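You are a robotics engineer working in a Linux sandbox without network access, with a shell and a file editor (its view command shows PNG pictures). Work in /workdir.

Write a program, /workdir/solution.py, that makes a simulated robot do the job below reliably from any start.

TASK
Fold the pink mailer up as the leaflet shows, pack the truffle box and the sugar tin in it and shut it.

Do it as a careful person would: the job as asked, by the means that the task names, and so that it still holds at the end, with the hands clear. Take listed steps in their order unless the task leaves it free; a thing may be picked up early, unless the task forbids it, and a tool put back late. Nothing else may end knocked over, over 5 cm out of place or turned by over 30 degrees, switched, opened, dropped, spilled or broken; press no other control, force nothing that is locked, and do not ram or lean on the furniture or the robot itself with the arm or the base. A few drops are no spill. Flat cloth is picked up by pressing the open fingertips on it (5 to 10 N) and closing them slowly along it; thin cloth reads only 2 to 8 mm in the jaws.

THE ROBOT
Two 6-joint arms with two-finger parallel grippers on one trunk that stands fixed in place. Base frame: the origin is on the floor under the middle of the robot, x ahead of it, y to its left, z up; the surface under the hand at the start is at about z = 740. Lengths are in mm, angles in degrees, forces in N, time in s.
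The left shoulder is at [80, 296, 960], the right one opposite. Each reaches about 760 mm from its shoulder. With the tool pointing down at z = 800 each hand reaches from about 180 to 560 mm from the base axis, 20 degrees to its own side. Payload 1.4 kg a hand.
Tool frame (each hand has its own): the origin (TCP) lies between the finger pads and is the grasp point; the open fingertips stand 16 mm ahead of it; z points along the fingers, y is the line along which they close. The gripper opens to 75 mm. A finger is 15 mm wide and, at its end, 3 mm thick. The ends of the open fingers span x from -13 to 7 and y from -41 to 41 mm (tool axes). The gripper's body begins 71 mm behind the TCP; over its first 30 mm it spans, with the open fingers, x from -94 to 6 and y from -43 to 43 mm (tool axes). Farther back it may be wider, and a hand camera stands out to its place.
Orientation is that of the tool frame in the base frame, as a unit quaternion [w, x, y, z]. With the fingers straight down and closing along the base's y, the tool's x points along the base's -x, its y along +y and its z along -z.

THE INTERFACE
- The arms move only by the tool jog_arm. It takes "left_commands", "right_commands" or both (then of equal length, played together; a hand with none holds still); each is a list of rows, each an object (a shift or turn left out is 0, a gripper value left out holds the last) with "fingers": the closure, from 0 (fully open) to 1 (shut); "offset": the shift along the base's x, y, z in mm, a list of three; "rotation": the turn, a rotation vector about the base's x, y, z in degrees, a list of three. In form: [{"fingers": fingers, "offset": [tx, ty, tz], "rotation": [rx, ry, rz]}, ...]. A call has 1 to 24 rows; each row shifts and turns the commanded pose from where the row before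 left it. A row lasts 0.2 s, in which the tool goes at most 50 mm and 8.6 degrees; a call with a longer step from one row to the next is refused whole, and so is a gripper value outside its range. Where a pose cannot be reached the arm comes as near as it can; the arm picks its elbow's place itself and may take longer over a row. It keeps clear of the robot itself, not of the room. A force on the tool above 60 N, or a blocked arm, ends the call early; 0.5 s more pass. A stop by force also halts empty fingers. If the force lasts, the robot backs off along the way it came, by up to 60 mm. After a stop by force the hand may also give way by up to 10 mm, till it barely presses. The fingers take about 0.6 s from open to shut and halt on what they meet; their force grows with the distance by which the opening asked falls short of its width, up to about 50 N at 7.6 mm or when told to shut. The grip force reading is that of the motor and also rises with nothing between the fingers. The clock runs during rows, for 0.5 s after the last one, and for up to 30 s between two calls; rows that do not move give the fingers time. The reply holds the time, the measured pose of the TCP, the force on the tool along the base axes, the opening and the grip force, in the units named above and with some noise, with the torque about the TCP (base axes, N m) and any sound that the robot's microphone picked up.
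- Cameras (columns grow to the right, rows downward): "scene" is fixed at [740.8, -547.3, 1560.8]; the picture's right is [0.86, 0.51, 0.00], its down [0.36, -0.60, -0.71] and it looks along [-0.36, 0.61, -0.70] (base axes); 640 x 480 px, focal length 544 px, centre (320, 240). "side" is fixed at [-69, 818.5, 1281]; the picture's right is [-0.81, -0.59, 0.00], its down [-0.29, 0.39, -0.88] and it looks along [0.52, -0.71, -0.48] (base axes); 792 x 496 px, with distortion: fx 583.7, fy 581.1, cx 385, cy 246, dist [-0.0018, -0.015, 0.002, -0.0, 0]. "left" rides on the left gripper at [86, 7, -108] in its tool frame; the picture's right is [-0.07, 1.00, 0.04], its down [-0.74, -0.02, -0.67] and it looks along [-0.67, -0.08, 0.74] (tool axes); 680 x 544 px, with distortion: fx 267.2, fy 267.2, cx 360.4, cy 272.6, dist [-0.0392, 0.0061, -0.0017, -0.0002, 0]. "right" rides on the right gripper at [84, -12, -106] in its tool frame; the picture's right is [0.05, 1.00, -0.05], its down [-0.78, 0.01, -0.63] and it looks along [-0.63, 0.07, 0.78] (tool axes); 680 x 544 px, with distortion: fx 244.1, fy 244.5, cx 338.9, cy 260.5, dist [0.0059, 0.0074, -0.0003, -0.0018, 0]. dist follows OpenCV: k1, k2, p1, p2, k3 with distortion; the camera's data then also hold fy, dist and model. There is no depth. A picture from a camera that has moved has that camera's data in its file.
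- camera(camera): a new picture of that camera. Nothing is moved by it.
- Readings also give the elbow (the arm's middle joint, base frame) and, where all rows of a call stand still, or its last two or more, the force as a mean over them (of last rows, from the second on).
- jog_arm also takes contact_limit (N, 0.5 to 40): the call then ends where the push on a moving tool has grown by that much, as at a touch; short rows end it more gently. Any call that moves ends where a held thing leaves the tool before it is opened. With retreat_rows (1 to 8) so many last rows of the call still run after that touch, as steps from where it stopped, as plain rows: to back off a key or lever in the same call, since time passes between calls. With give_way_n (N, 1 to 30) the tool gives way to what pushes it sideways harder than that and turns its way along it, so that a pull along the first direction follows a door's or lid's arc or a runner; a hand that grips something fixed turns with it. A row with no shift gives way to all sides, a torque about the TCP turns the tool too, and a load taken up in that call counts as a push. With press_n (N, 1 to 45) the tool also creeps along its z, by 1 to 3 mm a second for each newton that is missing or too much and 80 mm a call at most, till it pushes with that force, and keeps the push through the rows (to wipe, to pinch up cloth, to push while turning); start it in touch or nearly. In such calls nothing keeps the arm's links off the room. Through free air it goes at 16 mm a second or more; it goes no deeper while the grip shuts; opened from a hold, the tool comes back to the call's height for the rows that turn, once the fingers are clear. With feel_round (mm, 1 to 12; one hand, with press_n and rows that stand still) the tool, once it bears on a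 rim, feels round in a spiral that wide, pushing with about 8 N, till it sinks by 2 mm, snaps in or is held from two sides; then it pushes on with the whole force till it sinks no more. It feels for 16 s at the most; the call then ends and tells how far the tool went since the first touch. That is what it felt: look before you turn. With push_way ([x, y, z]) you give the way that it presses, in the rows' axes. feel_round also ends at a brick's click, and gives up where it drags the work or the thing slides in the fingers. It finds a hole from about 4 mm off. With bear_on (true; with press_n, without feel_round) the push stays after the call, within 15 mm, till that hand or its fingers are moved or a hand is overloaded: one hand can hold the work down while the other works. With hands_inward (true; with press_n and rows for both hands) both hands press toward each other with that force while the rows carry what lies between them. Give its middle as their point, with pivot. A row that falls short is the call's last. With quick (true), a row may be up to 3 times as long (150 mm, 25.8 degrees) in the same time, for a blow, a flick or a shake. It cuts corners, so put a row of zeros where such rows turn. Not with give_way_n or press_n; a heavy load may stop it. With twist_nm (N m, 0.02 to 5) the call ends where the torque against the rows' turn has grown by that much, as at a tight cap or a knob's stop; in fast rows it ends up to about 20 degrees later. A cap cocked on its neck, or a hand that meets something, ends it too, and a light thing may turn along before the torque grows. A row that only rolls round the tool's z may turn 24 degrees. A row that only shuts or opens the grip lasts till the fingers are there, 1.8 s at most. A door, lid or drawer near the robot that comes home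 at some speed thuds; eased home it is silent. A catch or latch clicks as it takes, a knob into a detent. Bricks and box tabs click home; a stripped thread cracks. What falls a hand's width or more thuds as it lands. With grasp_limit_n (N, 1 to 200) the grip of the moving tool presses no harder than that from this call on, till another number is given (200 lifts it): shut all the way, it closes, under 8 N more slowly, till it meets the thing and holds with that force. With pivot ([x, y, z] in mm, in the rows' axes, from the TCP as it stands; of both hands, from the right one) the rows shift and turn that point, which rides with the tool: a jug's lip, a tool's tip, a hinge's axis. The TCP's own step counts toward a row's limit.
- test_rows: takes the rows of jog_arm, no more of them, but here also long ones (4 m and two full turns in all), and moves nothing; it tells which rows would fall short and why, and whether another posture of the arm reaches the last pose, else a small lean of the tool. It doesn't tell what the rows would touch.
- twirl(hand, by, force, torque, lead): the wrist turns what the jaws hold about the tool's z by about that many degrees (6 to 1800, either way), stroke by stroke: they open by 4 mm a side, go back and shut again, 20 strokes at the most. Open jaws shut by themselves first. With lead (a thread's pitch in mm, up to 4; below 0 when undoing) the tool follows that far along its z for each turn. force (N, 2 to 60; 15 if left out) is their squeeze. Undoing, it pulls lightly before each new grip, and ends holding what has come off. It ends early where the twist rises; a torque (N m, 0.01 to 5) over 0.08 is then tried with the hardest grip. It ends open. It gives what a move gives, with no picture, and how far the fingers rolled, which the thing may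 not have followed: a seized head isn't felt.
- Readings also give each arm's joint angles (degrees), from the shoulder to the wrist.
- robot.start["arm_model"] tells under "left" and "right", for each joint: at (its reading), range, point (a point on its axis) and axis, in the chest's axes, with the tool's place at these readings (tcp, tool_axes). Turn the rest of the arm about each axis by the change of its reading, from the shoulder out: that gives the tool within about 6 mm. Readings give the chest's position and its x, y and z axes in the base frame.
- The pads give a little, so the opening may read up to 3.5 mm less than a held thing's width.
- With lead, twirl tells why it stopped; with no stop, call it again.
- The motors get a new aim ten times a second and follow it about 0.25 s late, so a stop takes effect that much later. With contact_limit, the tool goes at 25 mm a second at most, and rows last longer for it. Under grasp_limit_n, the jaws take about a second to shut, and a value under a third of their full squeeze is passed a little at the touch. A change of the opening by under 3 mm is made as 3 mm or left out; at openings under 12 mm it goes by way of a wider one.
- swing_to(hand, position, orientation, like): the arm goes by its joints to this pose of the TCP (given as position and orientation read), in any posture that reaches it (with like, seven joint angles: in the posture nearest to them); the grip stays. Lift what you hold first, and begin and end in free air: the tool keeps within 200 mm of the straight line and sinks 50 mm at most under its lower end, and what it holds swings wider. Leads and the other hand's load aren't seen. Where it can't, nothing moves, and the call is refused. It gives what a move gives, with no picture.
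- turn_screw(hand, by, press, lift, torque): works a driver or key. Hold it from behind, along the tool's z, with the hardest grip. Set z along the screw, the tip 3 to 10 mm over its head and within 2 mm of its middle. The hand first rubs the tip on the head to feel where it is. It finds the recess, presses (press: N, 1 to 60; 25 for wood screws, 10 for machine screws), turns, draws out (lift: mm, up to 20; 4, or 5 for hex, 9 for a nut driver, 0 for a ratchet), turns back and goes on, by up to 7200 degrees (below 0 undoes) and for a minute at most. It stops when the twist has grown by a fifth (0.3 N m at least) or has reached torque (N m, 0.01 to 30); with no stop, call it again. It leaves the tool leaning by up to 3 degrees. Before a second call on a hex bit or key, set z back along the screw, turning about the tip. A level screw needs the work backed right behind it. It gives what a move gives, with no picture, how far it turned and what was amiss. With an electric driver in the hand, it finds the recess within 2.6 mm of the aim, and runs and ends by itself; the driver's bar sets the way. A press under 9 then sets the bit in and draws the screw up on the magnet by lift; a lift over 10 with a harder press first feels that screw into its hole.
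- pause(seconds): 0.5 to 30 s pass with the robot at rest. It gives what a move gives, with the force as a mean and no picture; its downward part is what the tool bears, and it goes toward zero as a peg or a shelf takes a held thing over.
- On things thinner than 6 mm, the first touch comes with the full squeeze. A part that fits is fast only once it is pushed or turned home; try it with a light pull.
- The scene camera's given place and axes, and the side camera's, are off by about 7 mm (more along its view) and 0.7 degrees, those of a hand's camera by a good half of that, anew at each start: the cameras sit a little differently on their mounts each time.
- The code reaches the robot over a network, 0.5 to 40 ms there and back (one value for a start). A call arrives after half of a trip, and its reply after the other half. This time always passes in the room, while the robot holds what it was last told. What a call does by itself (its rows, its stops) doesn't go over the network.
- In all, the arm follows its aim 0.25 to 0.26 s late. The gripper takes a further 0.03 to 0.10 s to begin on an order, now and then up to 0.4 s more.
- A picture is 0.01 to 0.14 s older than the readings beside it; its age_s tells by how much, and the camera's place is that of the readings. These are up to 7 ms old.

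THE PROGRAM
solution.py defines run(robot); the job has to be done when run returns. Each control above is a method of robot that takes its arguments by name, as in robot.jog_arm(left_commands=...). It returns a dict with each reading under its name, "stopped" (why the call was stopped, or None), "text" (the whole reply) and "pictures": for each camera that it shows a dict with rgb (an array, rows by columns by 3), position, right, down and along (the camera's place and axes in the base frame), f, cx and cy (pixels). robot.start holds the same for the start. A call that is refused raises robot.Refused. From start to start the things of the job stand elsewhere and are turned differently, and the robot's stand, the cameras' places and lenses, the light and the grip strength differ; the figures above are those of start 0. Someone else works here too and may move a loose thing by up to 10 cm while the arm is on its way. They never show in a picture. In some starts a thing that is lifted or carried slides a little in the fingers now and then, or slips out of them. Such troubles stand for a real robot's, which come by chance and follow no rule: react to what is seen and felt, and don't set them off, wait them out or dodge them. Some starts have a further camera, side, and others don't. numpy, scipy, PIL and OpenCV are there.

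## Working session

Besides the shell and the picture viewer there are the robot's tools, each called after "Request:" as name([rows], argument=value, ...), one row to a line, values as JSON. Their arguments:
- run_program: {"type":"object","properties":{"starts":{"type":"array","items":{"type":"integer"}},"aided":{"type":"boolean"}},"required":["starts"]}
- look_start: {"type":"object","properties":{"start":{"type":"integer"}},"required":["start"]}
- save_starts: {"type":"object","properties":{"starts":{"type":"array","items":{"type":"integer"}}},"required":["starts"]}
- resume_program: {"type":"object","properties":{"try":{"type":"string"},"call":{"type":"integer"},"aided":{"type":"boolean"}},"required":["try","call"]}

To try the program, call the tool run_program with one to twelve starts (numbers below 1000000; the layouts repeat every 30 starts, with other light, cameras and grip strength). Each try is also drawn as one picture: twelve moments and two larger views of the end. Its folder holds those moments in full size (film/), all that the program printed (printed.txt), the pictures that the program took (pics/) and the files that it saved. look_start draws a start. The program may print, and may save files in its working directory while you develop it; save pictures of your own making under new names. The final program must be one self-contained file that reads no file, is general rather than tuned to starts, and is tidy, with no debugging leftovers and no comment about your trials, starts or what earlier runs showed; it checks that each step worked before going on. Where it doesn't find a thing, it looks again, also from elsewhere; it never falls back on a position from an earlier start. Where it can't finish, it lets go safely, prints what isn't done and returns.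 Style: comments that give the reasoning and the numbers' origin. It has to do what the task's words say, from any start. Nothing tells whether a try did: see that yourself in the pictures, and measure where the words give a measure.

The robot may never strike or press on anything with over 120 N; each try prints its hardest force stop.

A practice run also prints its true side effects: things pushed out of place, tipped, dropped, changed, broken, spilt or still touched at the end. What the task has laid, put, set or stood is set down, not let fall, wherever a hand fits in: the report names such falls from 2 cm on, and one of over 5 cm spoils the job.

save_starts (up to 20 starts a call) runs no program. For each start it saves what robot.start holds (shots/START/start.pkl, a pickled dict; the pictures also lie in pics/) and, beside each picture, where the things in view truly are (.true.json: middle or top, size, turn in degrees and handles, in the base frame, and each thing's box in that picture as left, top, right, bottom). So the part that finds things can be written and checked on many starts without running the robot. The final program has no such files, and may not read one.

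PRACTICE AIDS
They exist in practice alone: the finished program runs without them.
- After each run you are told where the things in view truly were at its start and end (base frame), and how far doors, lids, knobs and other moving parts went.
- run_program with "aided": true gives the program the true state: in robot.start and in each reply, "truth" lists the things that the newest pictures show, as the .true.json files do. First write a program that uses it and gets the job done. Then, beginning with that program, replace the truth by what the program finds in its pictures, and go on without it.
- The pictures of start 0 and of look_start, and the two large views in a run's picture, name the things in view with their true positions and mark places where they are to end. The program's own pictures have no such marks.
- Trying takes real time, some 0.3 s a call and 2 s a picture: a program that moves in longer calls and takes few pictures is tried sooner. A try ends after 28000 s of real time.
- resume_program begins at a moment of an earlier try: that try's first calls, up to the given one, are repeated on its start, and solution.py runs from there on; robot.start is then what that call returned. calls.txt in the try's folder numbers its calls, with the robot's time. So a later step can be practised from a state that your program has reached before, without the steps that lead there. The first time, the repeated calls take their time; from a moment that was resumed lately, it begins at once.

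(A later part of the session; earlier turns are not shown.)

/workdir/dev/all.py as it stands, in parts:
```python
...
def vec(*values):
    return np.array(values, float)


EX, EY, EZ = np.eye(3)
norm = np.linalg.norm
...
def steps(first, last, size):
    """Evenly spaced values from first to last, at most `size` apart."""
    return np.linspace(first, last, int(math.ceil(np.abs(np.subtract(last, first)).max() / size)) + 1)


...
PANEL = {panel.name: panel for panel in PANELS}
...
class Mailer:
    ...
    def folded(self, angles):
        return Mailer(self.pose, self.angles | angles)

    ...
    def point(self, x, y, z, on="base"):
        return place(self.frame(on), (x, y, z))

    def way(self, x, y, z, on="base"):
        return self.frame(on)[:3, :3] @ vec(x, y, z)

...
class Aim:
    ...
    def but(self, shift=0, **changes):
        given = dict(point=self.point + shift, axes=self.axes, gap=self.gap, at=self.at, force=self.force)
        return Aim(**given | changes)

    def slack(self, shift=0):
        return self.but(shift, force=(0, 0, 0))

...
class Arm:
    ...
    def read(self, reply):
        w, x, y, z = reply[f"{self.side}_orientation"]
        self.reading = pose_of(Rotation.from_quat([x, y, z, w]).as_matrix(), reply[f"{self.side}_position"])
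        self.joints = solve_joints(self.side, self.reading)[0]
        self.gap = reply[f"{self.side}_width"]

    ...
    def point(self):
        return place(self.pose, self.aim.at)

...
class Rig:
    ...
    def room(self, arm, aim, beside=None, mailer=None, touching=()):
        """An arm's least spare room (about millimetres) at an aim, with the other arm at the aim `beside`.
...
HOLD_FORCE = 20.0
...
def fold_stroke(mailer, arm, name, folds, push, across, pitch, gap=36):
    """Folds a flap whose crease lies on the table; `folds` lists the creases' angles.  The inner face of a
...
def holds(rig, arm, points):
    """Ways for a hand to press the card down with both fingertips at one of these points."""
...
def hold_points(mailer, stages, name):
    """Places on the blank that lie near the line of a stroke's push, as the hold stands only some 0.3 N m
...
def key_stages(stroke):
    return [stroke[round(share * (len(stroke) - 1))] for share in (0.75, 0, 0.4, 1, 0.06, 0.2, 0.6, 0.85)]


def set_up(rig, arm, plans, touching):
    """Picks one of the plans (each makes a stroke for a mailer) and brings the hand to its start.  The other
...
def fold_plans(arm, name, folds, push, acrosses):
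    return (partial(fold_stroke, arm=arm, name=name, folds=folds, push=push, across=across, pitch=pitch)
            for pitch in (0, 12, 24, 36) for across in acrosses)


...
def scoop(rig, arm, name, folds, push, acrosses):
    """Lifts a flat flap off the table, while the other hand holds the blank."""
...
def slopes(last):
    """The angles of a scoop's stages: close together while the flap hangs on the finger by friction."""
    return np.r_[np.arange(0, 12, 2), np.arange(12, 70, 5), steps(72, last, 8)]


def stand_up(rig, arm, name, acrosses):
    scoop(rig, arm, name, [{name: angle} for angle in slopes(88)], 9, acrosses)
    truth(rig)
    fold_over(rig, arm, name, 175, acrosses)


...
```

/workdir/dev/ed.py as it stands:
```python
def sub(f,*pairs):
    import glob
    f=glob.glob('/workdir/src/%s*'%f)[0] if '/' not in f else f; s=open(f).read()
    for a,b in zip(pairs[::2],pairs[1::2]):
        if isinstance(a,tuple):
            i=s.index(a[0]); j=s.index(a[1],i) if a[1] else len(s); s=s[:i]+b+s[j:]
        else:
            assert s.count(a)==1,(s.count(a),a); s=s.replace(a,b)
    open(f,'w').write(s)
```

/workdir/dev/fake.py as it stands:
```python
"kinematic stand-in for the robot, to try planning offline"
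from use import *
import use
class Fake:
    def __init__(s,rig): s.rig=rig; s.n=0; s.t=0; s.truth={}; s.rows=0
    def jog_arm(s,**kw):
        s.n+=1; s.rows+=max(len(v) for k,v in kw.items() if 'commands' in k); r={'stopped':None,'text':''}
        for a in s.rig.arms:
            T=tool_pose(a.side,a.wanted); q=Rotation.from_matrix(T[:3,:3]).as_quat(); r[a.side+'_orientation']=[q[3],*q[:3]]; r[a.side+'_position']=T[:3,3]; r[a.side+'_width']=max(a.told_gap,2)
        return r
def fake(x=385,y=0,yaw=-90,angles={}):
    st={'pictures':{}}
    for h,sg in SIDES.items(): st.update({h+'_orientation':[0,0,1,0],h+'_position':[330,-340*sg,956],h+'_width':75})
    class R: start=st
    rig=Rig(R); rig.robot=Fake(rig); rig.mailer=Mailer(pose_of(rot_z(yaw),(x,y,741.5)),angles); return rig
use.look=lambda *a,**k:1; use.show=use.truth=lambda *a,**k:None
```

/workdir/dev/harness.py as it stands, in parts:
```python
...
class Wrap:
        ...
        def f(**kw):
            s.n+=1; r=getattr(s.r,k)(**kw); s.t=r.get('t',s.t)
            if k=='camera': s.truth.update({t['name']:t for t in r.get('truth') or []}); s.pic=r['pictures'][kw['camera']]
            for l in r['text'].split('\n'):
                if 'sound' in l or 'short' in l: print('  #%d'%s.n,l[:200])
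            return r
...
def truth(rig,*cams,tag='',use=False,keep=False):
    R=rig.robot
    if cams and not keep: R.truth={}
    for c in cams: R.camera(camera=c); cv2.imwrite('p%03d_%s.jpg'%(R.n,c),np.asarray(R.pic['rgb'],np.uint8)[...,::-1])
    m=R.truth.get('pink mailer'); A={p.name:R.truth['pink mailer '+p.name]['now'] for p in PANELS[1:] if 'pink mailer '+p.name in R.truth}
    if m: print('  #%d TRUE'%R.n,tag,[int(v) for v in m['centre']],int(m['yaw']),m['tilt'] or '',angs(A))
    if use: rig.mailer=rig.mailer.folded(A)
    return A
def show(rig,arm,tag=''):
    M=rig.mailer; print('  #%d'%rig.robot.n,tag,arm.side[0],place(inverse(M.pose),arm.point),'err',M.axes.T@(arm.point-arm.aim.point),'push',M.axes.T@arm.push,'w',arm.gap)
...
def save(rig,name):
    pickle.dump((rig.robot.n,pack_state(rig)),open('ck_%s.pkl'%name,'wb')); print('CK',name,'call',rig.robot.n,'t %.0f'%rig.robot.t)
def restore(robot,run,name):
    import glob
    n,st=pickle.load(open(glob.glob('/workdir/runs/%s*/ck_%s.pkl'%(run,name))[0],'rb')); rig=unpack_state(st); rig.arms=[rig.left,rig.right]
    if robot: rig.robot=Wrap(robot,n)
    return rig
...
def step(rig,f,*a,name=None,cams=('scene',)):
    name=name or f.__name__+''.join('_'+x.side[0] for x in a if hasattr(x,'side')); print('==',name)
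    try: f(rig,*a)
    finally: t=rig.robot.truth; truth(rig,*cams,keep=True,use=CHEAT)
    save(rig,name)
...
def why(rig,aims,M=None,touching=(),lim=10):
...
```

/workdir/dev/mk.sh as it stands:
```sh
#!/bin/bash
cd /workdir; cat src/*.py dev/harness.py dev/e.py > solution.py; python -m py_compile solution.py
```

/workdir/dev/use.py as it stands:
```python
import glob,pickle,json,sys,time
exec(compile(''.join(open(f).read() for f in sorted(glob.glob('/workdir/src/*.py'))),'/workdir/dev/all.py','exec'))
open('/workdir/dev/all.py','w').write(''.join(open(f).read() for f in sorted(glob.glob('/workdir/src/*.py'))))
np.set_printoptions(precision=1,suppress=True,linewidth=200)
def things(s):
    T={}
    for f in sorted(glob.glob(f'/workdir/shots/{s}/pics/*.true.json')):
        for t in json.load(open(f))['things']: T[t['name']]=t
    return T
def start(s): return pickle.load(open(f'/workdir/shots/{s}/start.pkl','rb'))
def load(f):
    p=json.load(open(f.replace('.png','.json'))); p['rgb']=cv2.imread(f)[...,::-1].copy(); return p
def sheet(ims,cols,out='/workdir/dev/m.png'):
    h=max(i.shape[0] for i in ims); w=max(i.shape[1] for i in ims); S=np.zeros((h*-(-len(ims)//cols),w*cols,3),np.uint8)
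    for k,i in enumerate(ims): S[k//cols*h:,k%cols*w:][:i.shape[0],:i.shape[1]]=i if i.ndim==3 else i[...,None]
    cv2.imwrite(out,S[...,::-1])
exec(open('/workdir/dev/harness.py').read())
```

Request:
resume_program(try="024_start21", call=53, aided=true)

```text
start 21: the program crashed; ended at 249 s after 76 calls; force stops 0; side effects: none; picture: runs/030_start21/film.png
truly, at the start (base frame, mm): pink mailer middle [382.0, 38.0, 747.0], turned -86.0 degrees; truffle box middle [544.0, 301.0, 755.0], turned 23.0 degrees; pink mailer inside top [386.0, 38.0, 748.0], turned -86.0 degrees; sugar tin middle [346.0, -356.0, 754.0], turned 160.0 degrees; pink mailer right front ear middle [300.0, -85.0, 747.0], turned to -0.0 degrees (shut 90.0, open 0.0); pink mailer right wall top middle [394.0, -126.0, 746.0], turned to 0.0 degrees (shut 90.0, open 0.0); pink mailer right outer wall middle [392.0, -89.0, 747.0], turned to -0.0 degrees (shut 90.0, open 0.0); pink mailer right inner wall middle [397.0, -162.0, 746.0], turned to 0.0 degrees (shut 90.0, open 0.0); copper post middle [259.0, 445.0, 776.0], turned 49.0 degrees; copper post middle [250.0, 502.0, 776.0], turned -23.0 degrees; copper post middle [292.0, 380.0, 776.0], turned -50.0 degrees; pink mailer front wall middle [290.0, 30.0, 747.0], turned to 0.0 degrees (shut 90.0, open 0.0); copper post middle [254.0, 605.0, 776.0], turned -49.0 degrees; pink mailer right back ear middle [482.0, -71.0, 747.0], turned to -0.0 degrees (shut 90.0, open 0.0); pink mailer back wall middle [474.0, 45.0, 747.0], turned to 0.0 degrees (shut 90.0, open 0.0); napkin holder middle [477.0, 493.0, 760.0], turned -79.0 degrees
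truly, at the end (base frame, mm): pink mailer middle [382.0, 38.0, 746.0], turned -86.0 degrees; truffle box middle [544.0, 301.0, 755.0], turned 23.0 degrees; pink mailer inside top [386.0, 38.0, 748.0], turned -86.0 degrees; sugar tin middle [346.0, -356.0, 754.0], turned 160.0 degrees; pink mailer right back ear middle [480.0, -45.0, 773.0], turned to 89.4 degrees (shut 90.0, open 0.0); pink mailer back wall middle [474.0, 45.0, 747.0], turned to 0.0 degrees (shut 90.0, open 0.0); pink mailer left back ear middle [466.0, 134.0, 773.0], turned to 89.7 degrees (shut 90.0, open 0.0); pink mailer left outer wall middle [372.0, 164.0, 747.0], turned to 0.0 degrees (shut 90.0, open 0.0); pink mailer front wall middle [290.0, 31.0, 747.0], turned to 0.0 degrees (shut 90.0, open 0.0); pink mailer right lid wing middle [573.0, -55.0, 747.0], turned to 0.0 degrees (shut 90.0, open 0.0); pink mailer right outer wall middle [392.0, -89.0, 747.0], turned to 0.0 degrees (shut 90.0, open 0.0); pink mailer lid middle [565.0, 52.0, 747.0], turned to 0.0 degrees (shut 90.0, open 0.0); pink mailer left wall top middle [369.0, 201.0, 747.0], turned to -0.0 degrees (shut 90.0, open 0.0); pink mailer right wall top middle [394.0, -126.0, 747.0], turned to -0.0 degrees (shut 90.0, open 0.0); pink mailer left front ear middle [282.0, 147.0, 747.0], turned to 0.0 degrees (shut 90.0, open 0.0); pink mailer left lid wing middle [557.0, 158.0, 747.0], turned to 0.0 degrees (shut 90.0, open 0.0)
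truly, parts that move: pink mailer right front ear turns from 90 (shut) to 0 (open) degrees: -0 at the start, -0 to -0 on the way, 0 at the end; pink mailer right wall top turns from 90 (shut) to 0 (open) degrees: 0 at the start, 0 to 0 on the way, -0 at the end; pink mailer right outer wall turns from 90 (shut) to 0 (open) degrees: -0 at the start, -0 to -0 on the way, 0 at the end; pink mailer right inner wall turns from 90 (shut) to 0 (open) degrees: 0 at the start, 0 to 0 on the way, -0 at the end; pink mailer front wall turns from 90 (shut) to 0 (open) degrees: 0 at the start, 0 to 0 on the way, 0 at the end; pink mailer right back ear turns from 90 (shut) to 0 (open) degrees: -0 at the start, -0 to 170.2 on the way, 89.4 at the end; pink mailer back wall turns from 90 (shut) to 0 (open) degrees: 0 at the start, 0 to 0 on the way, 0 at the end; pink mailer left inner wall turns from 90 (shut) to 0 (open) degrees: -0 at the start, -0 to -0 on the way, -0 at the end
== crease_front_wall_r
   room 8
   {'name': 'front wall', 'push': 9, 'across': 28, 'pitch': 24} [20.  35.   1.5] [ 5.7 -3.  -7.7]
  #62  r [  9.4 -59.   25.6] err [-18.6  66.5  27.4] push [ 0.2  0.3 -0.1] w 36.0
  #67 TRUE  [382, 38, 747] -86  
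   room 15
   {'name': 'front wall', 'push': 0, 'across': 45, 'pitch': 36} [-70.   35.    1.5] [ 1.4  2.2 -9.7]
  #79 TRUE  [382, 38, 746] -86  
CK crease_front_wall_r call 79 t 165
== crease_back_ear_l
   room 14
   {'name': 'left back ear', 'push': 9, 'across': 85, 'pitch': 0} [20.  85.   1.5] [-4.6  0.9 -8.8]
  #87  l [-146.5   82.    -1.9] err [-0.5 -3.   2. ] push [ 9.   0.3 -0.9] w 36.8
  #92 TRUE  [382, 38, 747] -86  lbe=37
   room 14
   {'name': 'left back ear', 'push': 0, 'across': 85, 'pitch': 0} [70.  85.   1.5] [-0.3  4.7 -8.8]
  #104 TRUE  [382, 38, 747] -86  lbe=90
CK crease_back_ear_l call 104 t 208
== crease_back_ear_r
   room 12
   {'name': 'right back ear', 'push': 9, 'across': 85, 'pitch': 0} [-20.   85.    1.5] [ 0.8  4.6 -8.8]
  #112  r [147.1  84.9  -1.1] err [ 1.1 -0.1  1.8] push [-9.3  0.4 -1.8] w 36.8
  #117 TRUE  [382, 38, 747] -86  lbe=90 rbe=35
   room 11
   {'name': 'right back ear', 'push': 0, 'across': 85, 'pitch': 12} [-20.   40.    1.5] [ 4.   5.  -7.7]
  #128 TRUE  [382, 38, 746] -86  lbe=90 rbe=89
CK crease_back_ear_r call 128 t 249
== crease_front_ear_r
  #129 TRUE  [382, 38, 746] -86  lbe=90 rbe=89
Traceback (most recent call last):
  File "solution.py", line 1323, in run
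    step(rig,crease_front_wall,R); step(rig,crease_back_ear,L); step(rig,crease_back_ear,R); step(rig,crease_front_ear,R); step(rig,crease_side,R)
                                                                                             ~~~~^^^^^^^^^^^^^^^^^^^^^^^^
  File "solution.py", line 1291, in step
    try: f(rig,*a)
         ~^^^^^^^^
  File "solution.py", line 1154, in crease_front_ear
    aims = set_up(rig, arm, plans, (name, "front wall"))
  File "solution.py", line 1044, in set_up
    plan, stages, hold, above = choose(options(), room_of)
                                ~~~~~~^^^^^^^^^^^^^^^^^^^^
  File "solution.py", line 996, in choose
    raise Trouble("the hands find no room")
<run_path>.Trouble: the hands find no room
```

```bash
cd /workdir/dev; python - <<'E'
from ed import sub
sub('h_','across, pitch, gap=36):','across, pitch=0, skew=0, gap=36):',
'''        force = state.way(0, 0, lift, on=name) - along * push * np.interp(slope, (12, 35, 70), (1, 0.6, 0))''',
'''        lean = (along + skew * mailer.way(*homeward)) * push * np.interp(slope, (25, 45, 70), (1, 0.5, 0))
        force = state.way(0, 0, lift, on=name) - lean''')
sub('i_',('def fold_plans','def finish_stroke'),'',
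'''    start, at_edge, *aims = set_up(rig, arm, fold_plans(arm, name, folds, push, acrosses), list(folds[0]))''',
'''    plans = (partial(fold_stroke, arm=arm, name=name, folds=folds, push=push, across=across, pitch=pitch, skew=skew)
             for pitch, skew in ((0, 0), (0, 0.2), (8, 0.2), (8, 0.35), (16, 0.35)) for across in acrosses)
    start, at_edge, *aims = set_up(rig, arm, plans, list(folds[0]))''',
'''    start, first, *aims = set_up(rig, arm, fold_plans(arm, name, folds, 0, acrosses), [name])''',
'''    plans = (partial(fold_stroke, arm=arm, name=name, folds=folds, push=0, across=across, pitch=pitch)
             for pitch in (20, 35, 5) for across in acrosses[::-1])
    start, first, *aims = set_up(rig, arm, plans, [name])''',
'np.r_[np.arange(0, 12, 2), np.arange(12, 70, 5), steps(72, last, 8)]','np.r_[0:12:2, 12:min(last, 72):5, 72:last:8, last]','slopes(88)','slopes(60)',
'at_edge.but(floor), speed=4','at_edge.but(floor, force=at_edge.force - 0.3 * push * EZ), speed=4','(28, 45, 65)','(40, 70)')
E
cat > t.py <<'E'
from fake import *
for p in ((382,38,-86),(374,33,-112),(400,-20,-75),(420,0,-90)):
    rig=fake(*p); L,R=rig.arms; t=time.time()
    try: scoop(rig,R,'front wall',[{'front wall':a} for a in slopes(60)],9,[40,70])
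    except Trouble as e: print(e)
    print('%.1f'%(time.time()-t))
E
python t.py
```

```text
   room 18
   {'name': 'front wall', 'push': 9, 'across': 40, 'pitch': 8, 'skew': 0.2} [-20.   35.    1.5] [ 5.9 -2.5 -7.7]
1.0
   room 10
   {'name': 'front wall', 'push': 9, 'across': 40, 'pitch': 16, 'skew': 0.35} [-45.   35.    1.5] [ 6.4  0.4 -7.7]
   travel -8
2.3
   room 10
   {'name': 'front wall', 'push': 9, 'across': 70, 'pitch': 0, 'skew': 0} [45.  35.   1.5] [ 4.7 -4.4 -7.7]
0.5
   room 14
   {'name': 'front wall', 'push': 9, 'across': 40, 'pitch': 8, 'skew': 0.2} [-20.   35.    1.5] [ 6.  -2.2 -7.7]
1.1
```

```bash
cd /workdir/dev; cat > e.py <<'E'
CHEAT=True; VERBOSE=False
def main(robot):
    rig=restore(robot,'024_start21','cal'); L,R=rig.arms
    step(rig,crease_front_wall,R); assert rig.mailer.angles['front wall']>70
    step(rig,crease_back_ear,L); step(rig,crease_back_ear,R); step(rig,crease_front_ear,R); step(rig,crease_side,R)
    step(rig,raise_back_wall,L); step(rig,roll_side,R)
E
cat >> harness.py <<'E'
def run(robot):
    try: main(robot)
    except Exception as e: print('FAIL',repr(e),[(f.name,f.lineno) for f in traceback.extract_tb(e.__traceback__)][2:]); raise SystemExit(1)
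E
./mk.sh
```

```text
(no output)
```

Request:
resume_program(try="024_start21", call=53, aided=true)

```text
start 21: the program crashed; ended at 162 s after 25 calls; force stops 0; side effects: none; picture: runs/031_start21/film.png
truly, at the start (base frame, mm): pink mailer middle [382.0, 38.0, 747.0], turned -86.0 degrees; truffle box middle [544.0, 301.0, 755.0], turned 23.0 degrees; pink mailer inside top [386.0, 38.0, 748.0], turned -86.0 degrees; sugar tin middle [346.0, -356.0, 754.0], turned 160.0 degrees; pink mailer right front ear middle [300.0, -85.0, 747.0], turned to -0.0 degrees (shut 90.0, open 0.0); pink mailer right wall top middle [394.0, -126.0, 746.0], turned to 0.0 degrees (shut 90.0, open 0.0); pink mailer right outer wall middle [392.0, -89.0, 747.0], turned to -0.0 degrees (shut 90.0, open 0.0); pink mailer right inner wall middle [397.0, -162.0, 746.0], turned to 0.0 degrees (shut 90.0, open 0.0); copper post middle [259.0, 445.0, 776.0], turned 49.0 degrees; copper post middle [250.0, 502.0, 776.0], turned -23.0 degrees; copper post middle [292.0, 380.0, 776.0], turned -50.0 degrees; pink mailer front wall middle [290.0, 30.0, 747.0], turned to 0.0 degrees (shut 90.0, open 0.0); copper post middle [254.0, 605.0, 776.0], turned -49.0 degrees; pink mailer right back ear middle [482.0, -71.0, 747.0], turned to -0.0 degrees (shut 90.0, open 0.0); pink mailer back wall middle [474.0, 45.0, 747.0], turned to 0.0 degrees (shut 90.0, open 0.0); napkin holder middle [477.0, 493.0, 760.0], turned -79.0 degrees
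truly, at the end (base frame, mm): pink mailer middle [382.0, 38.0, 746.0], turned -86.0 degrees; truffle box middle [544.0, 301.0, 755.0], turned 23.0 degrees; pink mailer inside top [386.0, 38.0, 748.0], turned -86.0 degrees; sugar tin middle [346.0, -356.0, 754.0], turned 160.0 degrees; pink mailer back wall middle [474.0, 45.0, 747.0], turned to 0.0 degrees (shut 90.0, open 0.0); pink mailer left outer wall middle [372.0, 164.0, 747.0], turned to 0.0 degrees (shut 90.0, open 0.0); pink mailer left back ear middle [464.0, 161.0, 747.0], turned to 0.0 degrees (shut 90.0, open 0.0); pink mailer right outer wall middle [392.0, -89.0, 746.0], turned to -0.0 degrees (shut 90.0, open 0.0); pink mailer right front ear middle [300.0, -85.0, 747.0], turned to 0.0 degrees (shut 90.0, open 0.0); pink mailer left wall top middle [369.0, 201.0, 747.0], turned to -0.0 degrees (shut 90.0, open 0.0); pink mailer front wall middle [290.0, 31.0, 747.0], turned to 0.0 degrees (shut 90.0, open 0.0); pink mailer right wall top middle [394.0, -126.0, 746.0], turned to 0.0 degrees (shut 90.0, open 0.0); pink mailer left front ear middle [282.0, 147.0, 747.0], turned to 0.0 degrees (shut 90.0, open 0.0); pink mailer right inner wall middle [397.0, -162.0, 747.0], turned to 0.0 degrees (shut 90.0, open 0.0); pink mailer left inner wall middle [366.0, 237.0, 747.0], turned to -0.0 degrees (shut 90.0, open 0.0); pink mailer right back ear middle [482.0, -71.0, 747.0], turned to 0.0 degrees (shut 90.0, open 0.0)
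truly, parts that move: pink mailer right front ear turns from 90 (shut) to 0 (open) degrees: -0 at the start, -0 to -0 on the way, 0 at the end; pink mailer right wall top turns from 90 (shut) to 0 (open) degrees: 0 at the start, 0 to 0 on the way, 0 at the end; pink mailer right outer wall turns from 90 (shut) to 0 (open) degrees: -0 at the start, -0 to -0 on the way, -0 at the end; pink mailer right inner wall turns from 90 (shut) to 0 (open) degrees: 0 at the start, 0 to 0 on the way, 0 at the end; pink mailer front wall turns from 90 (shut) to 0 (open) degrees: 0 at the start, 0 to 0 on the way, 0 at the end; pink mailer right back ear turns from 90 (shut) to 0 (open) degrees: -0 at the start, -0 to -0 on the way, 0 at the end; pink mailer back wall turns from 90 (shut) to 0 (open) degrees: 0 at the start, 0 to 0 on the way, 0 at the end; pink mailer left inner wall turns from 90 (shut) to 0 (open) degrees: -0 at the start, -0 to -0 on the way, -0 at the end
== crease_front_wall_r
   room 9
   {'name': 'front wall', 'push': 9, 'across': 40, 'pitch': 8, 'skew': 0.2} [ 0.  35.   1.5] [ 5.8 -2.8 -7.7]
  #61  r [  39.  -127.2   -1.2] err [-1.  -1.7  1. ] push [-1.8  9.1 -3.4] w 36.8
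  #65 TRUE  [382, 38, 747] -86  
   room 8
   {'name': 'front wall', 'push': 0, 'across': 70, 'pitch': 35} [-45.   24.    1.5] [ 0.6  2.5 -9.7]
  #78 TRUE  [382, 38, 746] -86  
CK crease_front_wall_r call 78 t 161
FAIL AssertionError() []
```

```bash
cd /workdir/dev; cat > e.py <<'E'
CHEAT=True; VERBOSE=False
_work=work
def work(rig,arm,*aims,**o):
    if len(aims)<10: return _work(rig,arm,*aims,**o)
    for i in range(0,16,CH):
        _work(rig,arm,*aims[i:i+CH],**o); show(rig,arm); A=truth(rig,'right')
        if A['front wall']<.6 and i>1: break
    _work(rig,arm,*aims[16:],**o)
def main(robot):
    global CH
    rig=restore(robot,'024_start21','cal'); L,R=rig.arms
    for CH in (6,2):
        scoop(rig,R,'front wall',[{'front wall':a} for a in slopes(60)],9,[40])
        if rig.mailer.angles['front wall']>5: break
E
./mk.sh
```

```text
(no output)
```

Request:
resume_program(try="024_start21", call=53, aided=true)

```text
start 21: the program ran to its end; ended at 148 s after 35 calls; force stops 0; side effects: none; picture: runs/032_start21/film.png
truly, at the start (base frame, mm): pink mailer middle [382.0, 38.0, 747.0], turned -86.0 degrees; truffle box middle [544.0, 301.0, 755.0], turned 23.0 degrees; pink mailer inside top [386.0, 38.0, 748.0], turned -86.0 degrees; sugar tin middle [346.0, -356.0, 754.0], turned 160.0 degrees; pink mailer right front ear middle [300.0, -85.0, 747.0], turned to -0.0 degrees (shut 90.0, open 0.0); pink mailer right wall top middle [394.0, -126.0, 746.0], turned to 0.0 degrees (shut 90.0, open 0.0); pink mailer right outer wall middle [392.0, -89.0, 747.0], turned to -0.0 degrees (shut 90.0, open 0.0); pink mailer right inner wall middle [397.0, -162.0, 746.0], turned to 0.0 degrees (shut 90.0, open 0.0); copper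 post middle [259.0, 445.0, 776.0], turned 49.0 degrees; copper post middle [250.0, 502.0, 776.0], turned -23.0 degrees; copper post middle [292.0, 380.0, 776.0], turned -50.0 degrees; pink mailer front wall middle [290.0, 30.0, 747.0], turned to 0.0 degrees (shut 90.0, open 0.0); copper post middle [254.0, 605.0, 776.0], turned -49.0 degrees; pink mailer right back ear middle [482.0, -71.0, 747.0], turned to -0.0 degrees (shut 90.0, open 0.0); pink mailer back wall middle [474.0, 45.0, 747.0], turned to 0.0 degrees (shut 90.0, open 0.0); napkin holder middle [477.0, 493.0, 760.0], turned -79.0 degrees
truly, at the end (base frame, mm): pink mailer middle [382.0, 38.0, 746.0], turned -86.0 degrees; truffle box middle [544.0, 301.0, 755.0], turned 23.0 degrees; pink mailer inside top [386.0, 38.0, 748.0], turned -86.0 degrees; sugar tin middle [346.0, -356.0, 754.0], turned 160.0 degrees; pink mailer back wall middle [474.0, 45.0, 747.0], turned to 0.0 degrees (shut 90.0, open 0.0); pink mailer front wall middle [290.0, 31.0, 747.0], turned to 0.0 degrees (shut 90.0, open 0.0); pink mailer right front ear middle [300.0, -85.0, 747.0], turned to 0.0 degrees (shut 90.0, open 0.0); pink mailer left back ear middle [464.0, 161.0, 747.0], turned to 0.0 degrees (shut 90.0, open 0.0); pink mailer left outer wall middle [372.0, 164.0, 747.0], turned to 0.0 degrees (shut 90.0, open 0.0); pink mailer right back ear middle [482.0, -71.0, 747.0], turned to 0.0 degrees (shut 90.0, open 0.0); pink mailer right outer wall middle [392.0, -89.0, 746.0], turned to -0.0 degrees (shut 90.0, open 0.0); pink mailer lid middle [565.0, 52.0, 747.0], turned to -0.0 degrees (shut 90.0, open 0.0); pink mailer left wall top middle [369.0, 201.0, 747.0], turned to -0.0 degrees (shut 90.0, open 0.0);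 pink mailer left front ear middle [282.0, 147.0, 747.0], turned to 0.0 degrees (shut 90.0, open 0.0); pink mailer right wall top middle [394.0, -126.0, 747.0], turned to 0.0 degrees (shut 90.0, open 0.0); pink mailer left lid wing middle [557.0, 158.0, 747.0], turned to 0.0 degrees (shut 90.0, open 0.0)
truly, parts that move: pink mailer right front ear turns from 90 (shut) to 0 (open) degrees: -0 at the start, -0 to -0 on the way, 0 at the end; pink mailer right wall top turns from 90 (shut) to 0 (open) degrees: 0 at the start, 0 to 0 on the way, 0 at the end; pink mailer right outer wall turns from 90 (shut) to 0 (open) degrees: -0 at the start, -0 to -0 on the way, -0 at the end; pink mailer right inner wall turns from 90 (shut) to 0 (open) degrees: 0 at the start, 0 to 0 on the way, 0 at the end; pink mailer front wall turns from 90 (shut) to 0 (open) degrees: 0 at the start, 0 to 7.3 on the way, 0 at the end; pink mailer right back ear turns from 90 (shut) to 0 (open) degrees: -0 at the start, -0 to -0 on the way, 0 at the end; pink mailer back wall turns from 90 (shut) to 0 (open) degrees: 0 at the start, 0 to 0 on the way, 0 at the end; pink mailer left inner wall turns from 90 (shut) to 0 (open) degrees: -0 at the start, -0 to -0 on the way, -0 at the end
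   room 9
   {'name': 'front wall', 'push': 9, 'across': 40, 'pitch': 8, 'skew': 0.2} [ 0.  35.   1.5] [ 5.8 -2.8 -7.7]
  #61  r [  40.1 -126.5   -0.9] err [ 0.1 -1.   1.1] push [-1.9  9.1 -3.5] w 36.7
  #62  r [  40.2 -126.2    7.8] err [ 0.2 -0.9 -4.1] push [-1.4  8.6  2.1] w 36.7
  #63 TRUE  [382, 38, 746] -86  fw=7
  #64  r [ 22.6 -78.7  46.4] err [-16.6  30.5   8.9] push [ 0.2  0.3 -1.5] w 36.0
  #65 TRUE  [382, 38, 746] -86  
   room 10
   {'name': 'front wall', 'push': 9, 'across': 40, 'pitch': 8, 'skew': 0.2} [ 0.  35.   1.5] [ 5.8 -2.8 -7.7]
  #76  r [  40.2 -126.6   -1.3] err [ 0.2 -1.1  1. ] push [-1.8  9.  -3. ] w 36.8
  #77  r [  40.2 -126.8    0.6] err [ 0.2 -0.4 -1.8] push [-1.6  8.7  1.1] w 36.7
  #78 TRUE  [382, 38, 746] -86  fw=1
  #79  r [  40.2 -126.6    4.3] err [ 0.2 -0.5 -2.7] push [-1.5  8.6  1.8] w 36.8
  #80 TRUE  [382, 38, 746] -86  fw=5
  #81  r [  40.3 -126.2    7.6] err [ 0.3 -0.8 -4. ] push [-1.5  8.7  1.6] w 36.7
  #82 TRUE  [382, 38, 746] -86  fw=7
  #83  r [ 17.6 -78.6  34.3] err [-22.4  43.7  11.6] push [0.3 2.  0.9] w 36.0
  #84 TRUE  [382, 38, 746] -86
```

```bash
cd /workdir/dev; python - <<'E'
from ed import sub
sub('h_',('CREASE_STIFFNESS =','def side_angles'),'''CREASE_STRENGTH = 1.0  # N mm that it takes to go on bending a millimetre of crease


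def crease_torque(mailer, name, angle):
    """About what it takes (N mm) to bend a crease to this angle.  It is springy up to where it was bent
    before, a fresh one for 8 degrees."""
    rest = max(mailer.angles[name], 0)
    return CREASE_STRENGTH * PANEL[name].crease_length * np.clip((angle - rest) / (8 + 0.85 * rest), 0, 1)


''','across, pitch=0, skew=0, gap=36):','across, pitch, gap=36):','8 * panel.away + pitch','(4 if push else 10) * panel.away + pitch',
('        lift = max(','        stages.append'),'''        lift = crease_torque(mailer, name, angles[name]) / (panel.length - depth)
        force = state.way(0, 0, lift, on=name) - along * push * np.interp(slope, (20, 45, 70), (1, 0.5, 0))
''','def holds(rig, arm, points):','def holds(rig, arm, points, force):','-HOLD_FORCE * EZ','-force * EZ',
'''                for hold in [holder.aim] if holding else holds(rig, holder, hold_points(before, stages, touching[0])):''',
'''                points = hold_points(before, stages, touching[0])
                force = 10 + 1.2 * max(norm(aim.force) for aim, _ in stages)
                for hold in [holder.aim] if holding else holds(rig, holder, points, force):''','twists[i] < 320','twists[i] < 380')
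sub('g_','holds(rig, arm, points)','holds(rig, arm, points, 3)')
sub('i_',', pitch=pitch, skew=skew)',', pitch=pitch)','for pitch, skew in ((0, 0), (0, 0.2), (8, 0.2), (8, 0.35), (16, 0.35))','for pitch in (0, 8, 16)',
'crease_torque("back wall", angle)','crease_torque(mailer, "back wall", angle)','0.3 * push * EZ','2.5 * EZ','(40, 70)','(26, 45, 70)',
'slopes(60)], 9, acrosses','slopes(60)], 5 + PANEL[name].crease_length / 20, acrosses')
E
sed -i 's/slopes(60)\],9,\[40\]/slopes(60)],14,[26,45,70]/; s/for CH in (6,2)/for CH in (3,)/' e.py; ./mk.sh
```

```text
(no output)
```

Request:
resume_program(try="024_start21", call=53, aided=true)

```text
start 21: the program crashed; ended at 106 s after 0 calls; force stops 0; side effects: none; picture: runs/033_start21/film.png
truly, at the start (base frame, mm): pink mailer middle [382.0, 38.0, 747.0], turned -86.0 degrees; truffle box middle [544.0, 301.0, 755.0], turned 23.0 degrees; pink mailer inside top [386.0, 38.0, 748.0], turned -86.0 degrees; sugar tin middle [346.0, -356.0, 754.0], turned 160.0 degrees; pink mailer right front ear middle [300.0, -85.0, 747.0], turned to -0.0 degrees (shut 90.0, open 0.0); pink mailer right wall top middle [394.0, -126.0, 746.0], turned to 0.0 degrees (shut 90.0, open 0.0); pink mailer right outer wall middle [392.0, -89.0, 747.0], turned to -0.0 degrees (shut 90.0, open 0.0); pink mailer right inner wall middle [397.0, -162.0, 746.0], turned to 0.0 degrees (shut 90.0, open 0.0); copper post middle [259.0, 445.0, 776.0], turned 49.0 degrees; copper post middle [250.0, 502.0, 776.0], turned -23.0 degrees; copper post middle [292.0, 380.0, 776.0], turned -50.0 degrees; pink mailer front wall middle [290.0, 30.0, 747.0], turned to 0.0 degrees (shut 90.0, open 0.0); copper post middle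 [254.0, 605.0, 776.0], turned -49.0 degrees; pink mailer right back ear middle [482.0, -71.0, 747.0], turned to -0.0 degrees (shut 90.0, open 0.0); pink mailer back wall middle [474.0, 45.0, 747.0], turned to 0.0 degrees (shut 90.0, open 0.0); napkin holder middle [477.0, 493.0, 760.0], turned -79.0 degrees
truly, at the end (base frame, mm): pink mailer middle [382.0, 38.0, 746.0], turned -86.0 degrees; truffle box middle [544.0, 301.0, 755.0], turned 23.0 degrees; pink mailer inside top [386.0, 38.0, 748.0], turned -86.0 degrees; sugar tin middle [346.0, -356.0, 754.0], turned 160.0 degrees; copper post middle [292.0, 380.0, 776.0], turned -50.0 degrees; copper post middle [259.0, 445.0, 776.0], turned 49.0 degrees; pink mailer left inner wall middle [366.0, 237.0, 747.0], turned to -0.0 degrees (shut 90.0, open 0.0); pink mailer left wall top middle [369.0, 201.0, 747.0], turned to -0.0 degrees (shut 90.0, open 0.0); copper post middle [250.0, 502.0, 776.0], turned -23.0 degrees; pink mailer left outer wall middle [372.0, 164.0, 747.0], turned to 0.0 degrees (shut 90.0, open 0.0); pink mailer right inner wall middle [397.0, -162.0, 747.0], turned to 0.0 degrees (shut 90.0, open 0.0); pink mailer left front ear middle [282.0, 146.0, 747.0], turned to 0.0 degrees (shut 90.0, open 0.0); napkin holder middle [477.0, 493.0, 760.0], turned -79.0 degrees; pink mailer left back ear middle [464.0, 161.0, 747.0], turned to -0.0 degrees (shut 90.0, open 0.0); pink mailer right wall top middle [394.0, -126.0, 747.0], turned to 0.0 degrees (shut 90.0, open 0.0); white globe middle [478.0, -564.0, 770.0], turned -56.0 degrees
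truly, parts that move: pink mailer right front ear turns from 90 (shut) to 0 (open) degrees: -0 at the start, -0 to -0 on the way, -0 at the end; pink mailer right wall top turns from 90 (shut) to 0 (open) degrees: 0 at the start, 0 to 0 on the way, 0 at the end; pink mailer right outer wall turns from 90 (shut) to 0 (open) degrees: -0 at the start, -0 to -0 on the way, -0 at the end; pink mailer right inner wall turns from 90 (shut) to 0 (open) degrees: 0 at the start, 0 to 0 on the way, 0 at the end; pink mailer front wall turns from 90 (shut) to 0 (open) degrees: 0 at the start, 0 to 0 on the way, 0 at the end; pink mailer right back ear turns from 90 (shut) to 0 (open) degrees: -0 at the start, -0 to -0 on the way, -0 at the end; pink mailer back wall turns from 90 (shut) to 0 (open) degrees: 0 at the start, 0 to 0 on the way, 0 at the end; pink mailer left inner wall turns from 90 (shut) to 0 (open) degrees: -0 at the start, -0 to -0 on the way, -0 at the end
FAIL Trouble('the hands find no room') [('scoop', 1086), ('set_up', 1047), ('choose', 997)]
```

```bash
cd /workdir/dev; cat > t.py <<'E'
from fake import *
rig=fake(382,38,-86); L,R=rig.arms; M=rig.mailer
for ac,pitch in ((26,0),(26,8),(50,8),(26,16)):
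    S=fold_stroke(M,R,'front wall',[{'front wall':a} for a in slopes(55)],13,ac,pitch); K=key_stages(S); out=[]
    for x in (0,-20):
      for h in holds(rig,L,[M.point(x+ac-26,35,1.5)],24):
        out.append((min(rig.room(R,a,h.but(force=vec(*-.8*a.force[:2],-24)),s,['front wall']) for a,s in K),x,h))
    for x in (0,-20):
        r,_,h=max([o for o in out if o[1]==x],key=lambda o:o[0],default=(0,0,None))
        if h: print(ac,pitch,x,int(r),M.axes.T@h.axes[:,2]*10, [why(rig,{R:a,L:h.but(force=vec(*-.8*a.force[:2],-24))},s,['front wall'],r+.1) for a,s in K])
E
python t.py
```

```text
26 0 0 -32 [ 5.8 -2.7 -7.7] ['', '', '-33 arms link-1 link-9', '', '', '', '', '']
26 0 -20 -25 [ 5.9 -2.5 -7.7] ['', '', '-25 arms link-1 link-8', '', '', '', '', '']
26 8 0 -24 [ 5.8 -2.7 -7.7] ['', '', '-24 arms link-1 link-9', '', '', '', '', '']
26 8 -20 -13 [ 5.9 -2.5 -7.7] ['', '', '', '', '', '-13 arms f(-82,-58) link-3', '', '']
50 8 0 -23 [ 5.7 -3.  -7.7] ['', '', '', '', '', '-24 arms link-1 link-9', '', '']
50 8 -20 -14 [ 5.8 -2.8 -7.7] ['', '', '', '', '', '-15 arms f(-82,-58) link-3', '', '']
26 16 0 -16 [ 5.8  2.7 -7.7] ['', '', '', '', '-16 arms f(-72,-53) link-2', '', '', '']
26 16 -20 -3 [ 6.4  0.8 -7.7] ['', '', '', '', '', '-3 arms f(-82,-58) link-3', '', '']
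```

```bash
cd /workdir/dev; cat > e.py <<'E'
CHEAT=True; VERBOSE=False
_work=work
def work(rig,arm,*aims,**o):
    if len(aims)<10: return _work(rig,arm,*aims,**o)
    for i in range(0,len(aims)-6,3):
        _work(rig,arm,*aims[i:min(i+3,len(aims)-6)],**o); show(rig,arm); A=truth(rig,'right')
    truth(rig,'left','scene'); _work(rig,arm,*aims[-6:],**o)
def hold_points(M,*a): return [M.point(x,30,1.5) for x in (-30,-45,-60,-75)]
_holds=holds
def holds(rig,arm,p,f): return (h.but(gap=70 if f>20 else 40) for h in _holds(rig,arm,p,f*1.2))
def main(robot):
    rig=restore(robot,'024_start21','cal'); L,R=rig.arms
    stand_up(rig,R,'front wall',[26]); save(rig,'fw')
E
cat > dry.py <<'E'
"dry run of e.py with the kinematic stand-in; flaps take the rest angle that their deepest planned fold gives"
from fake import *
G=use.__dict__
exec(open('e.py').read(),G)
def rest(robot,run,name):
    rig=restore(None,run,name); rig.robot=Fake(rig); return rig
su=G['set_up']; deep={}
def set_up(rig,arm,plans,touching,*a,**k):
    plans=list(plans); deep.clear()
    for n in touching: deep[n]=max(s.angles[n] for _,s in plans[0](rig.mailer))
    return su(rig,arm,plans,touching,*a,**k)
def look(rig,*a,creases={},**k):
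    if not any(x.aim.force.any() for x in rig.arms) and not (len(creases)==3 and min(deep.get(c,0) for c in creases)>85):
        rig.mailer=rig.mailer.folded({c:max(rig.mailer.angles[c],.54*deep.get(c,0)-4.4) for c in creases})
    return 1
G.update(restore=rest,set_up=set_up,look=look,save=lambda rig,n:print('   calls',rig.robot.n))
t=time.time()
try: G['run'](None)
except SystemExit: pass
print('%.0f s'%(time.time()-t))
E
python dry.py; ./mk.sh
```

```text
   room 8
   {'name': 'front wall', 'push': np.float64(14.0), 'across': 26, 'pitch': 0} [-75.   30.    1.5] [ 5.5  3.4 -7.7]
   room 6
   {'name': 'front wall', 'push': 0, 'across': 26, 'pitch': 35} [-75.   30.    1.5] [ 0.4  2.6 -9.7]
   calls 28
1 s
```

```bash
cd /workdir/dev; sed -i 's/^def main(robot):/choose.__defaults__=(-3,)\ndef main(robot):/' e.py; python dry.py; ./mk.sh
```

```text
   room -1
   {'name': 'front wall', 'push': np.float64(14.0), 'across': 26, 'pitch': 0} [-45.   30.    1.5] [ 6.  -2.4 -7.7]
   room -2
   {'name': 'front wall', 'push': 0, 'across': 26, 'pitch': 20} [-75.   30.    1.5] [ 6.1 -2.  -7.7]
   calls 25
0 s
```

Request:
resume_program(try="024_start21", call=53, aided=true)

```text
start 21: the program ran to its end; ended at 153 s after 52 calls; force stops 0; side effects: none; picture: runs/034_start21/film.png
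truly, at the start (base frame, mm): pink mailer middle [382.0, 38.0, 747.0], turned -86.0 degrees; truffle box middle [544.0, 301.0, 755.0], turned 23.0 degrees; pink mailer inside top [386.0, 38.0, 748.0], turned -86.0 degrees; sugar tin middle [346.0, -356.0, 754.0], turned 160.0 degrees; pink mailer right front ear middle [300.0, -85.0, 747.0], turned to -0.0 degrees (shut 90.0, open 0.0); pink mailer right wall top middle [394.0, -126.0, 746.0], turned to 0.0 degrees (shut 90.0, open 0.0); pink mailer right outer wall middle [392.0, -89.0, 747.0], turned to -0.0 degrees (shut 90.0, open 0.0); pink mailer right inner wall middle [397.0, -162.0, 746.0], turned to 0.0 degrees (shut 90.0, open 0.0); copper post middle [259.0, 445.0, 776.0], turned 49.0 degrees; copper post middle [250.0, 502.0, 776.0], turned -23.0 degrees; copper post middle [292.0, 380.0, 776.0], turned -50.0 degrees; pink mailer front wall middle [290.0, 30.0, 747.0], turned to 0.0 degrees (shut 90.0, open 0.0); copper post middle [254.0, 605.0, 776.0], turned -49.0 degrees; pink mailer right back ear middle [482.0, -71.0, 747.0], turned to -0.0 degrees (shut 90.0, open 0.0); pink mailer back wall middle [474.0, 45.0, 747.0], turned to 0.0 degrees (shut 90.0, open 0.0); napkin holder middle [477.0, 493.0, 760.0], turned -79.0 degrees
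truly, at the end (base frame, mm): pink mailer middle [383.0, 37.0, 746.0], turned -85.0 degrees; truffle box middle [544.0, 301.0, 755.0], turned 23.0 degrees; pink mailer inside top [387.0, 37.0, 748.0], turned -85.0 degrees; sugar tin middle [346.0, -356.0, 754.0], turned 160.0 degrees; pink mailer left outer wall middle [371.0, 163.0, 747.0], turned to 0.0 degrees (shut 90.0, open 0.0); pink mailer front wall middle [319.0, 31.0, 779.0], turned to 79.5 degrees (shut 90.0, open 0.0); pink mailer left back ear middle [463.0, 161.0, 747.0], turned to 0.0 degrees (shut 90.0, open 0.0); pink mailer left wall top middle [368.0, 200.0, 747.0], turned to -0.0 degrees (shut 90.0, open 0.0); pink mailer back wall middle [476.0, 46.0, 747.0], turned to 0.0 degrees (shut 90.0, open 0.0); pink mailer left front ear middle [303.0, 145.0, 777.0], turned to -11.1 degrees (shut 90.0, open 0.0); pink mailer right front ear middle [325.0, -85.0, 777.0], turned to -11.1 degrees (shut 90.0, open 0.0); pink mailer left inner wall middle [364.0, 236.0, 747.0], turned to -0.0 degrees (shut 90.0, open 0.0); pink mailer right outer wall middle [396.0, -90.0, 746.0], turned to -0.0 degrees (shut 90.0, open 0.0); pink mailer left lid wing middle [556.0, 161.0, 747.0], turned to 0.0 degrees (shut 90.0, open 0.0); pink mailer right wall top middle [399.0, -126.0, 746.0], turned to 0.0 degrees (shut 90.0, open 0.0); pink mailer lid middle [566.0, 54.0, 747.0], turned to -0.0 degrees (shut 90.0, open 0.0)
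truly, parts that move: pink mailer right front ear turns from 90 (shut) to 0 (open) degrees: -0 at the start, -25.1 to -0 on the way, -11.1 at the end; pink mailer right wall top turns from 90 (shut) to 0 (open) degrees: 0 at the start, 0 to 0 on the way, 0 at the end; pink mailer right outer wall turns from 90 (shut) to 0 (open) degrees: -0 at the start, -0 to -0 on the way, -0 at the end; pink mailer right inner wall turns from 90 (shut) to 0 (open) degrees: 0 at the start, 0 to 0 on the way, 0 at the end; pink mailer front wall turns from 90 (shut) to 0 (open) degrees: 0 at the start, 0 to 146.2 on the way, 79.5 at the end; pink mailer right back ear turns from 90 (shut) to 0 (open) degrees: -0 at the start, -0 to -0 on the way, 0 at the end; pink mailer back wall turns from 90 (shut) to 0 (open) degrees: 0 at the start, 0 to 0 on the way, 0 at the end; pink mailer left inner wall turns from 90 (shut) to 0 (open) degrees: -0 at the start, -0 to -0 on the way, -0 at the end
   room -1
   {'name': 'front wall', 'push': np.float64(14.0), 'across': 26, 'pitch': 0} [-45.   30.    1.5] [ 6.  -2.4 -7.7]
  #60  r [  28.5 -128.3   -1.1] err [ 2.5 -2.8  0.9] push [-0.  14.1 -2.2] w 37.3
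  #61  r [  28.3 -127.9    2.3] err [ 2.3 -1.6 -2.6] push [-0.1 14.2  1.8] w 37.1
  #62 TRUE  [382, 38, 746] -86  fw=3
  #63  r [  28.5 -127.7    5.9] err [ 2.5 -2.3 -6. ] push [-0.2 14.1  2.4] w 37.2
  #64 TRUE  [382, 38, 746] -86  fw=6
  #65  r [  28.  -125.2   16.3] err [  2.   -5.3 -11.4] push [ 0.3 12.3  2.4] w 37.0
  #66 TRUE  [382, 38, 746] -86  fw=14
  #67  r [  27.2 -120.    26.5] err [  1.2 -10.4 -10.9] push [0.4 9.  1.7] w 36.7
  #68 TRUE  [382, 38, 746] -85  fw=23
  #69  r [ 25.1 -91.5  40.7] err [-0.9  4.5 -3.5] push [0.3 4.2 0.7] w 35.5
  #70 TRUE  [382, 38, 746] -85  fw=9
  #71  r [ 26.  -90.9  40.9] err [ 0.   2.  -4.3] push [0.1 3.6 2. ] w 35.8
  #72 TRUE  [382, 38, 746] -85  fw=9
  #74 TRUE  [382, 38, 746] -85  fw=9
  #78 TRUE  [382, 38, 747] -85  fw=9
   room -2
   {'name': 'front wall', 'push': 0, 'across': 26, 'pitch': 20} [-75.   30.    1.5] [ 6.1 -2.  -7.7]
  #84  r [  21.8 -123.2    6.7] err [-0.2 -2.2 -0.6] push [0.2 0.8 1.6] w 36.1
  #85 TRUE  [382, 38, 746] -85  fw=10
  #86  r [  22.2 -117.    25.3] err [ 1.3 -9.2 -3.1] push [0.5 3.6 3.3] w 36.2
  #87 TRUE  [382, 38, 747] -85  fw=27
  #88  r [  24.9 -104.2   41. ] err [  4.  -17.7  -4.4] push [0.3 5.6 1.8] w 36.5
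  #89 TRUE  [383, 37, 747] -85  fw=44
  #90  r [ 24.5 -67.6  53.8] err [-1.5 -5.4  2.3] push [-0.3  5.  -2.4] w 36.2
  #91 TRUE  [383, 37, 746] -85  fw=81
  #92  r [ 24.3 -40.6  49.6] err [-1.7  0.6  1.3] push [ 0.4  3.1 -1.3] w 36.2
  #93 TRUE  [383, 37, 746] -85  fw=109
  #94  r [ 23.7 -19.9  38. ] err [-2.3  3.4  0.9] push [ 0.5  2.  -2.1] w 36.1
  #95 TRUE  [383, 37, 746] -85  fw=134
  #96  r [ 23.3 -15.1  34.1] err [-2.7 -3.7 14.4] push [ -1.9   3.7 -11. ] w 36.2
  #97 TRUE  [383, 37, 746] -85  fw=140 lfe=-10 rfe=-10
  #98  r [ 22.8 -11.9  29.4] err [-3.2 -4.1 23.4] push [ -3.1   4.  -15.9] w 36.1
  #99 TRUE  [383, 37, 746] -85  fw=146 lfe=-24 rfe=-24
  #101 TRUE  [383, 37, 746] -85  fw=146 lfe=-25 rfe=-25
CK fw call 105 t 153
```

```bash
cd /workdir/dev
cat > e.py <<'E'
CHEAT=True; VERBOSE=False
def main(robot):
    rig=restore(robot,'034_start21','fw'); L,R=rig.arms; n='left back ear'
    scoop(rig,L,n,[{n:a} for a in slopes(60)],8,[85])
    folds=[{n:a} for a in steps(rig.mailer.angles[n],100,8)]
    start,first,*aims=set_up(rig,L,[partial(fold_stroke,arm=L,name=n,folds=folds,push=0,across=85,pitch=10)],[n])
    work(rig,L,start,first.slack(rig.mailer.way(-8,0,0)),*aims[:-6],speed=12)
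    top=aims[-7]; off=[*aims[-6:-1],aims[-2].but(rig.mailer.way(-30,0,-8))]
    def a(): rig.robot.camera(camera='left'); return rig.robot.truth['pink mailer '+n]['now']
    for dwell,cyc in ((0,0),(0,5),(5,0),(20,0),(60,0)):
        for _ in range(cyc): work(rig,L,*off,*off[::-1],top)
        for _ in range(dwell//5): rig.robot.pause(seconds=5)
        a0=a(); p=norm(L.push); work(rig,L,*off); a1=a(); rig.robot.pause(seconds=5); print(dwell,cyc,a0,'%.1f'%p,'->',a1,a())
        work(rig,L,*off[::-1],top)
E
./mk.sh
```

```text
(no output)
```

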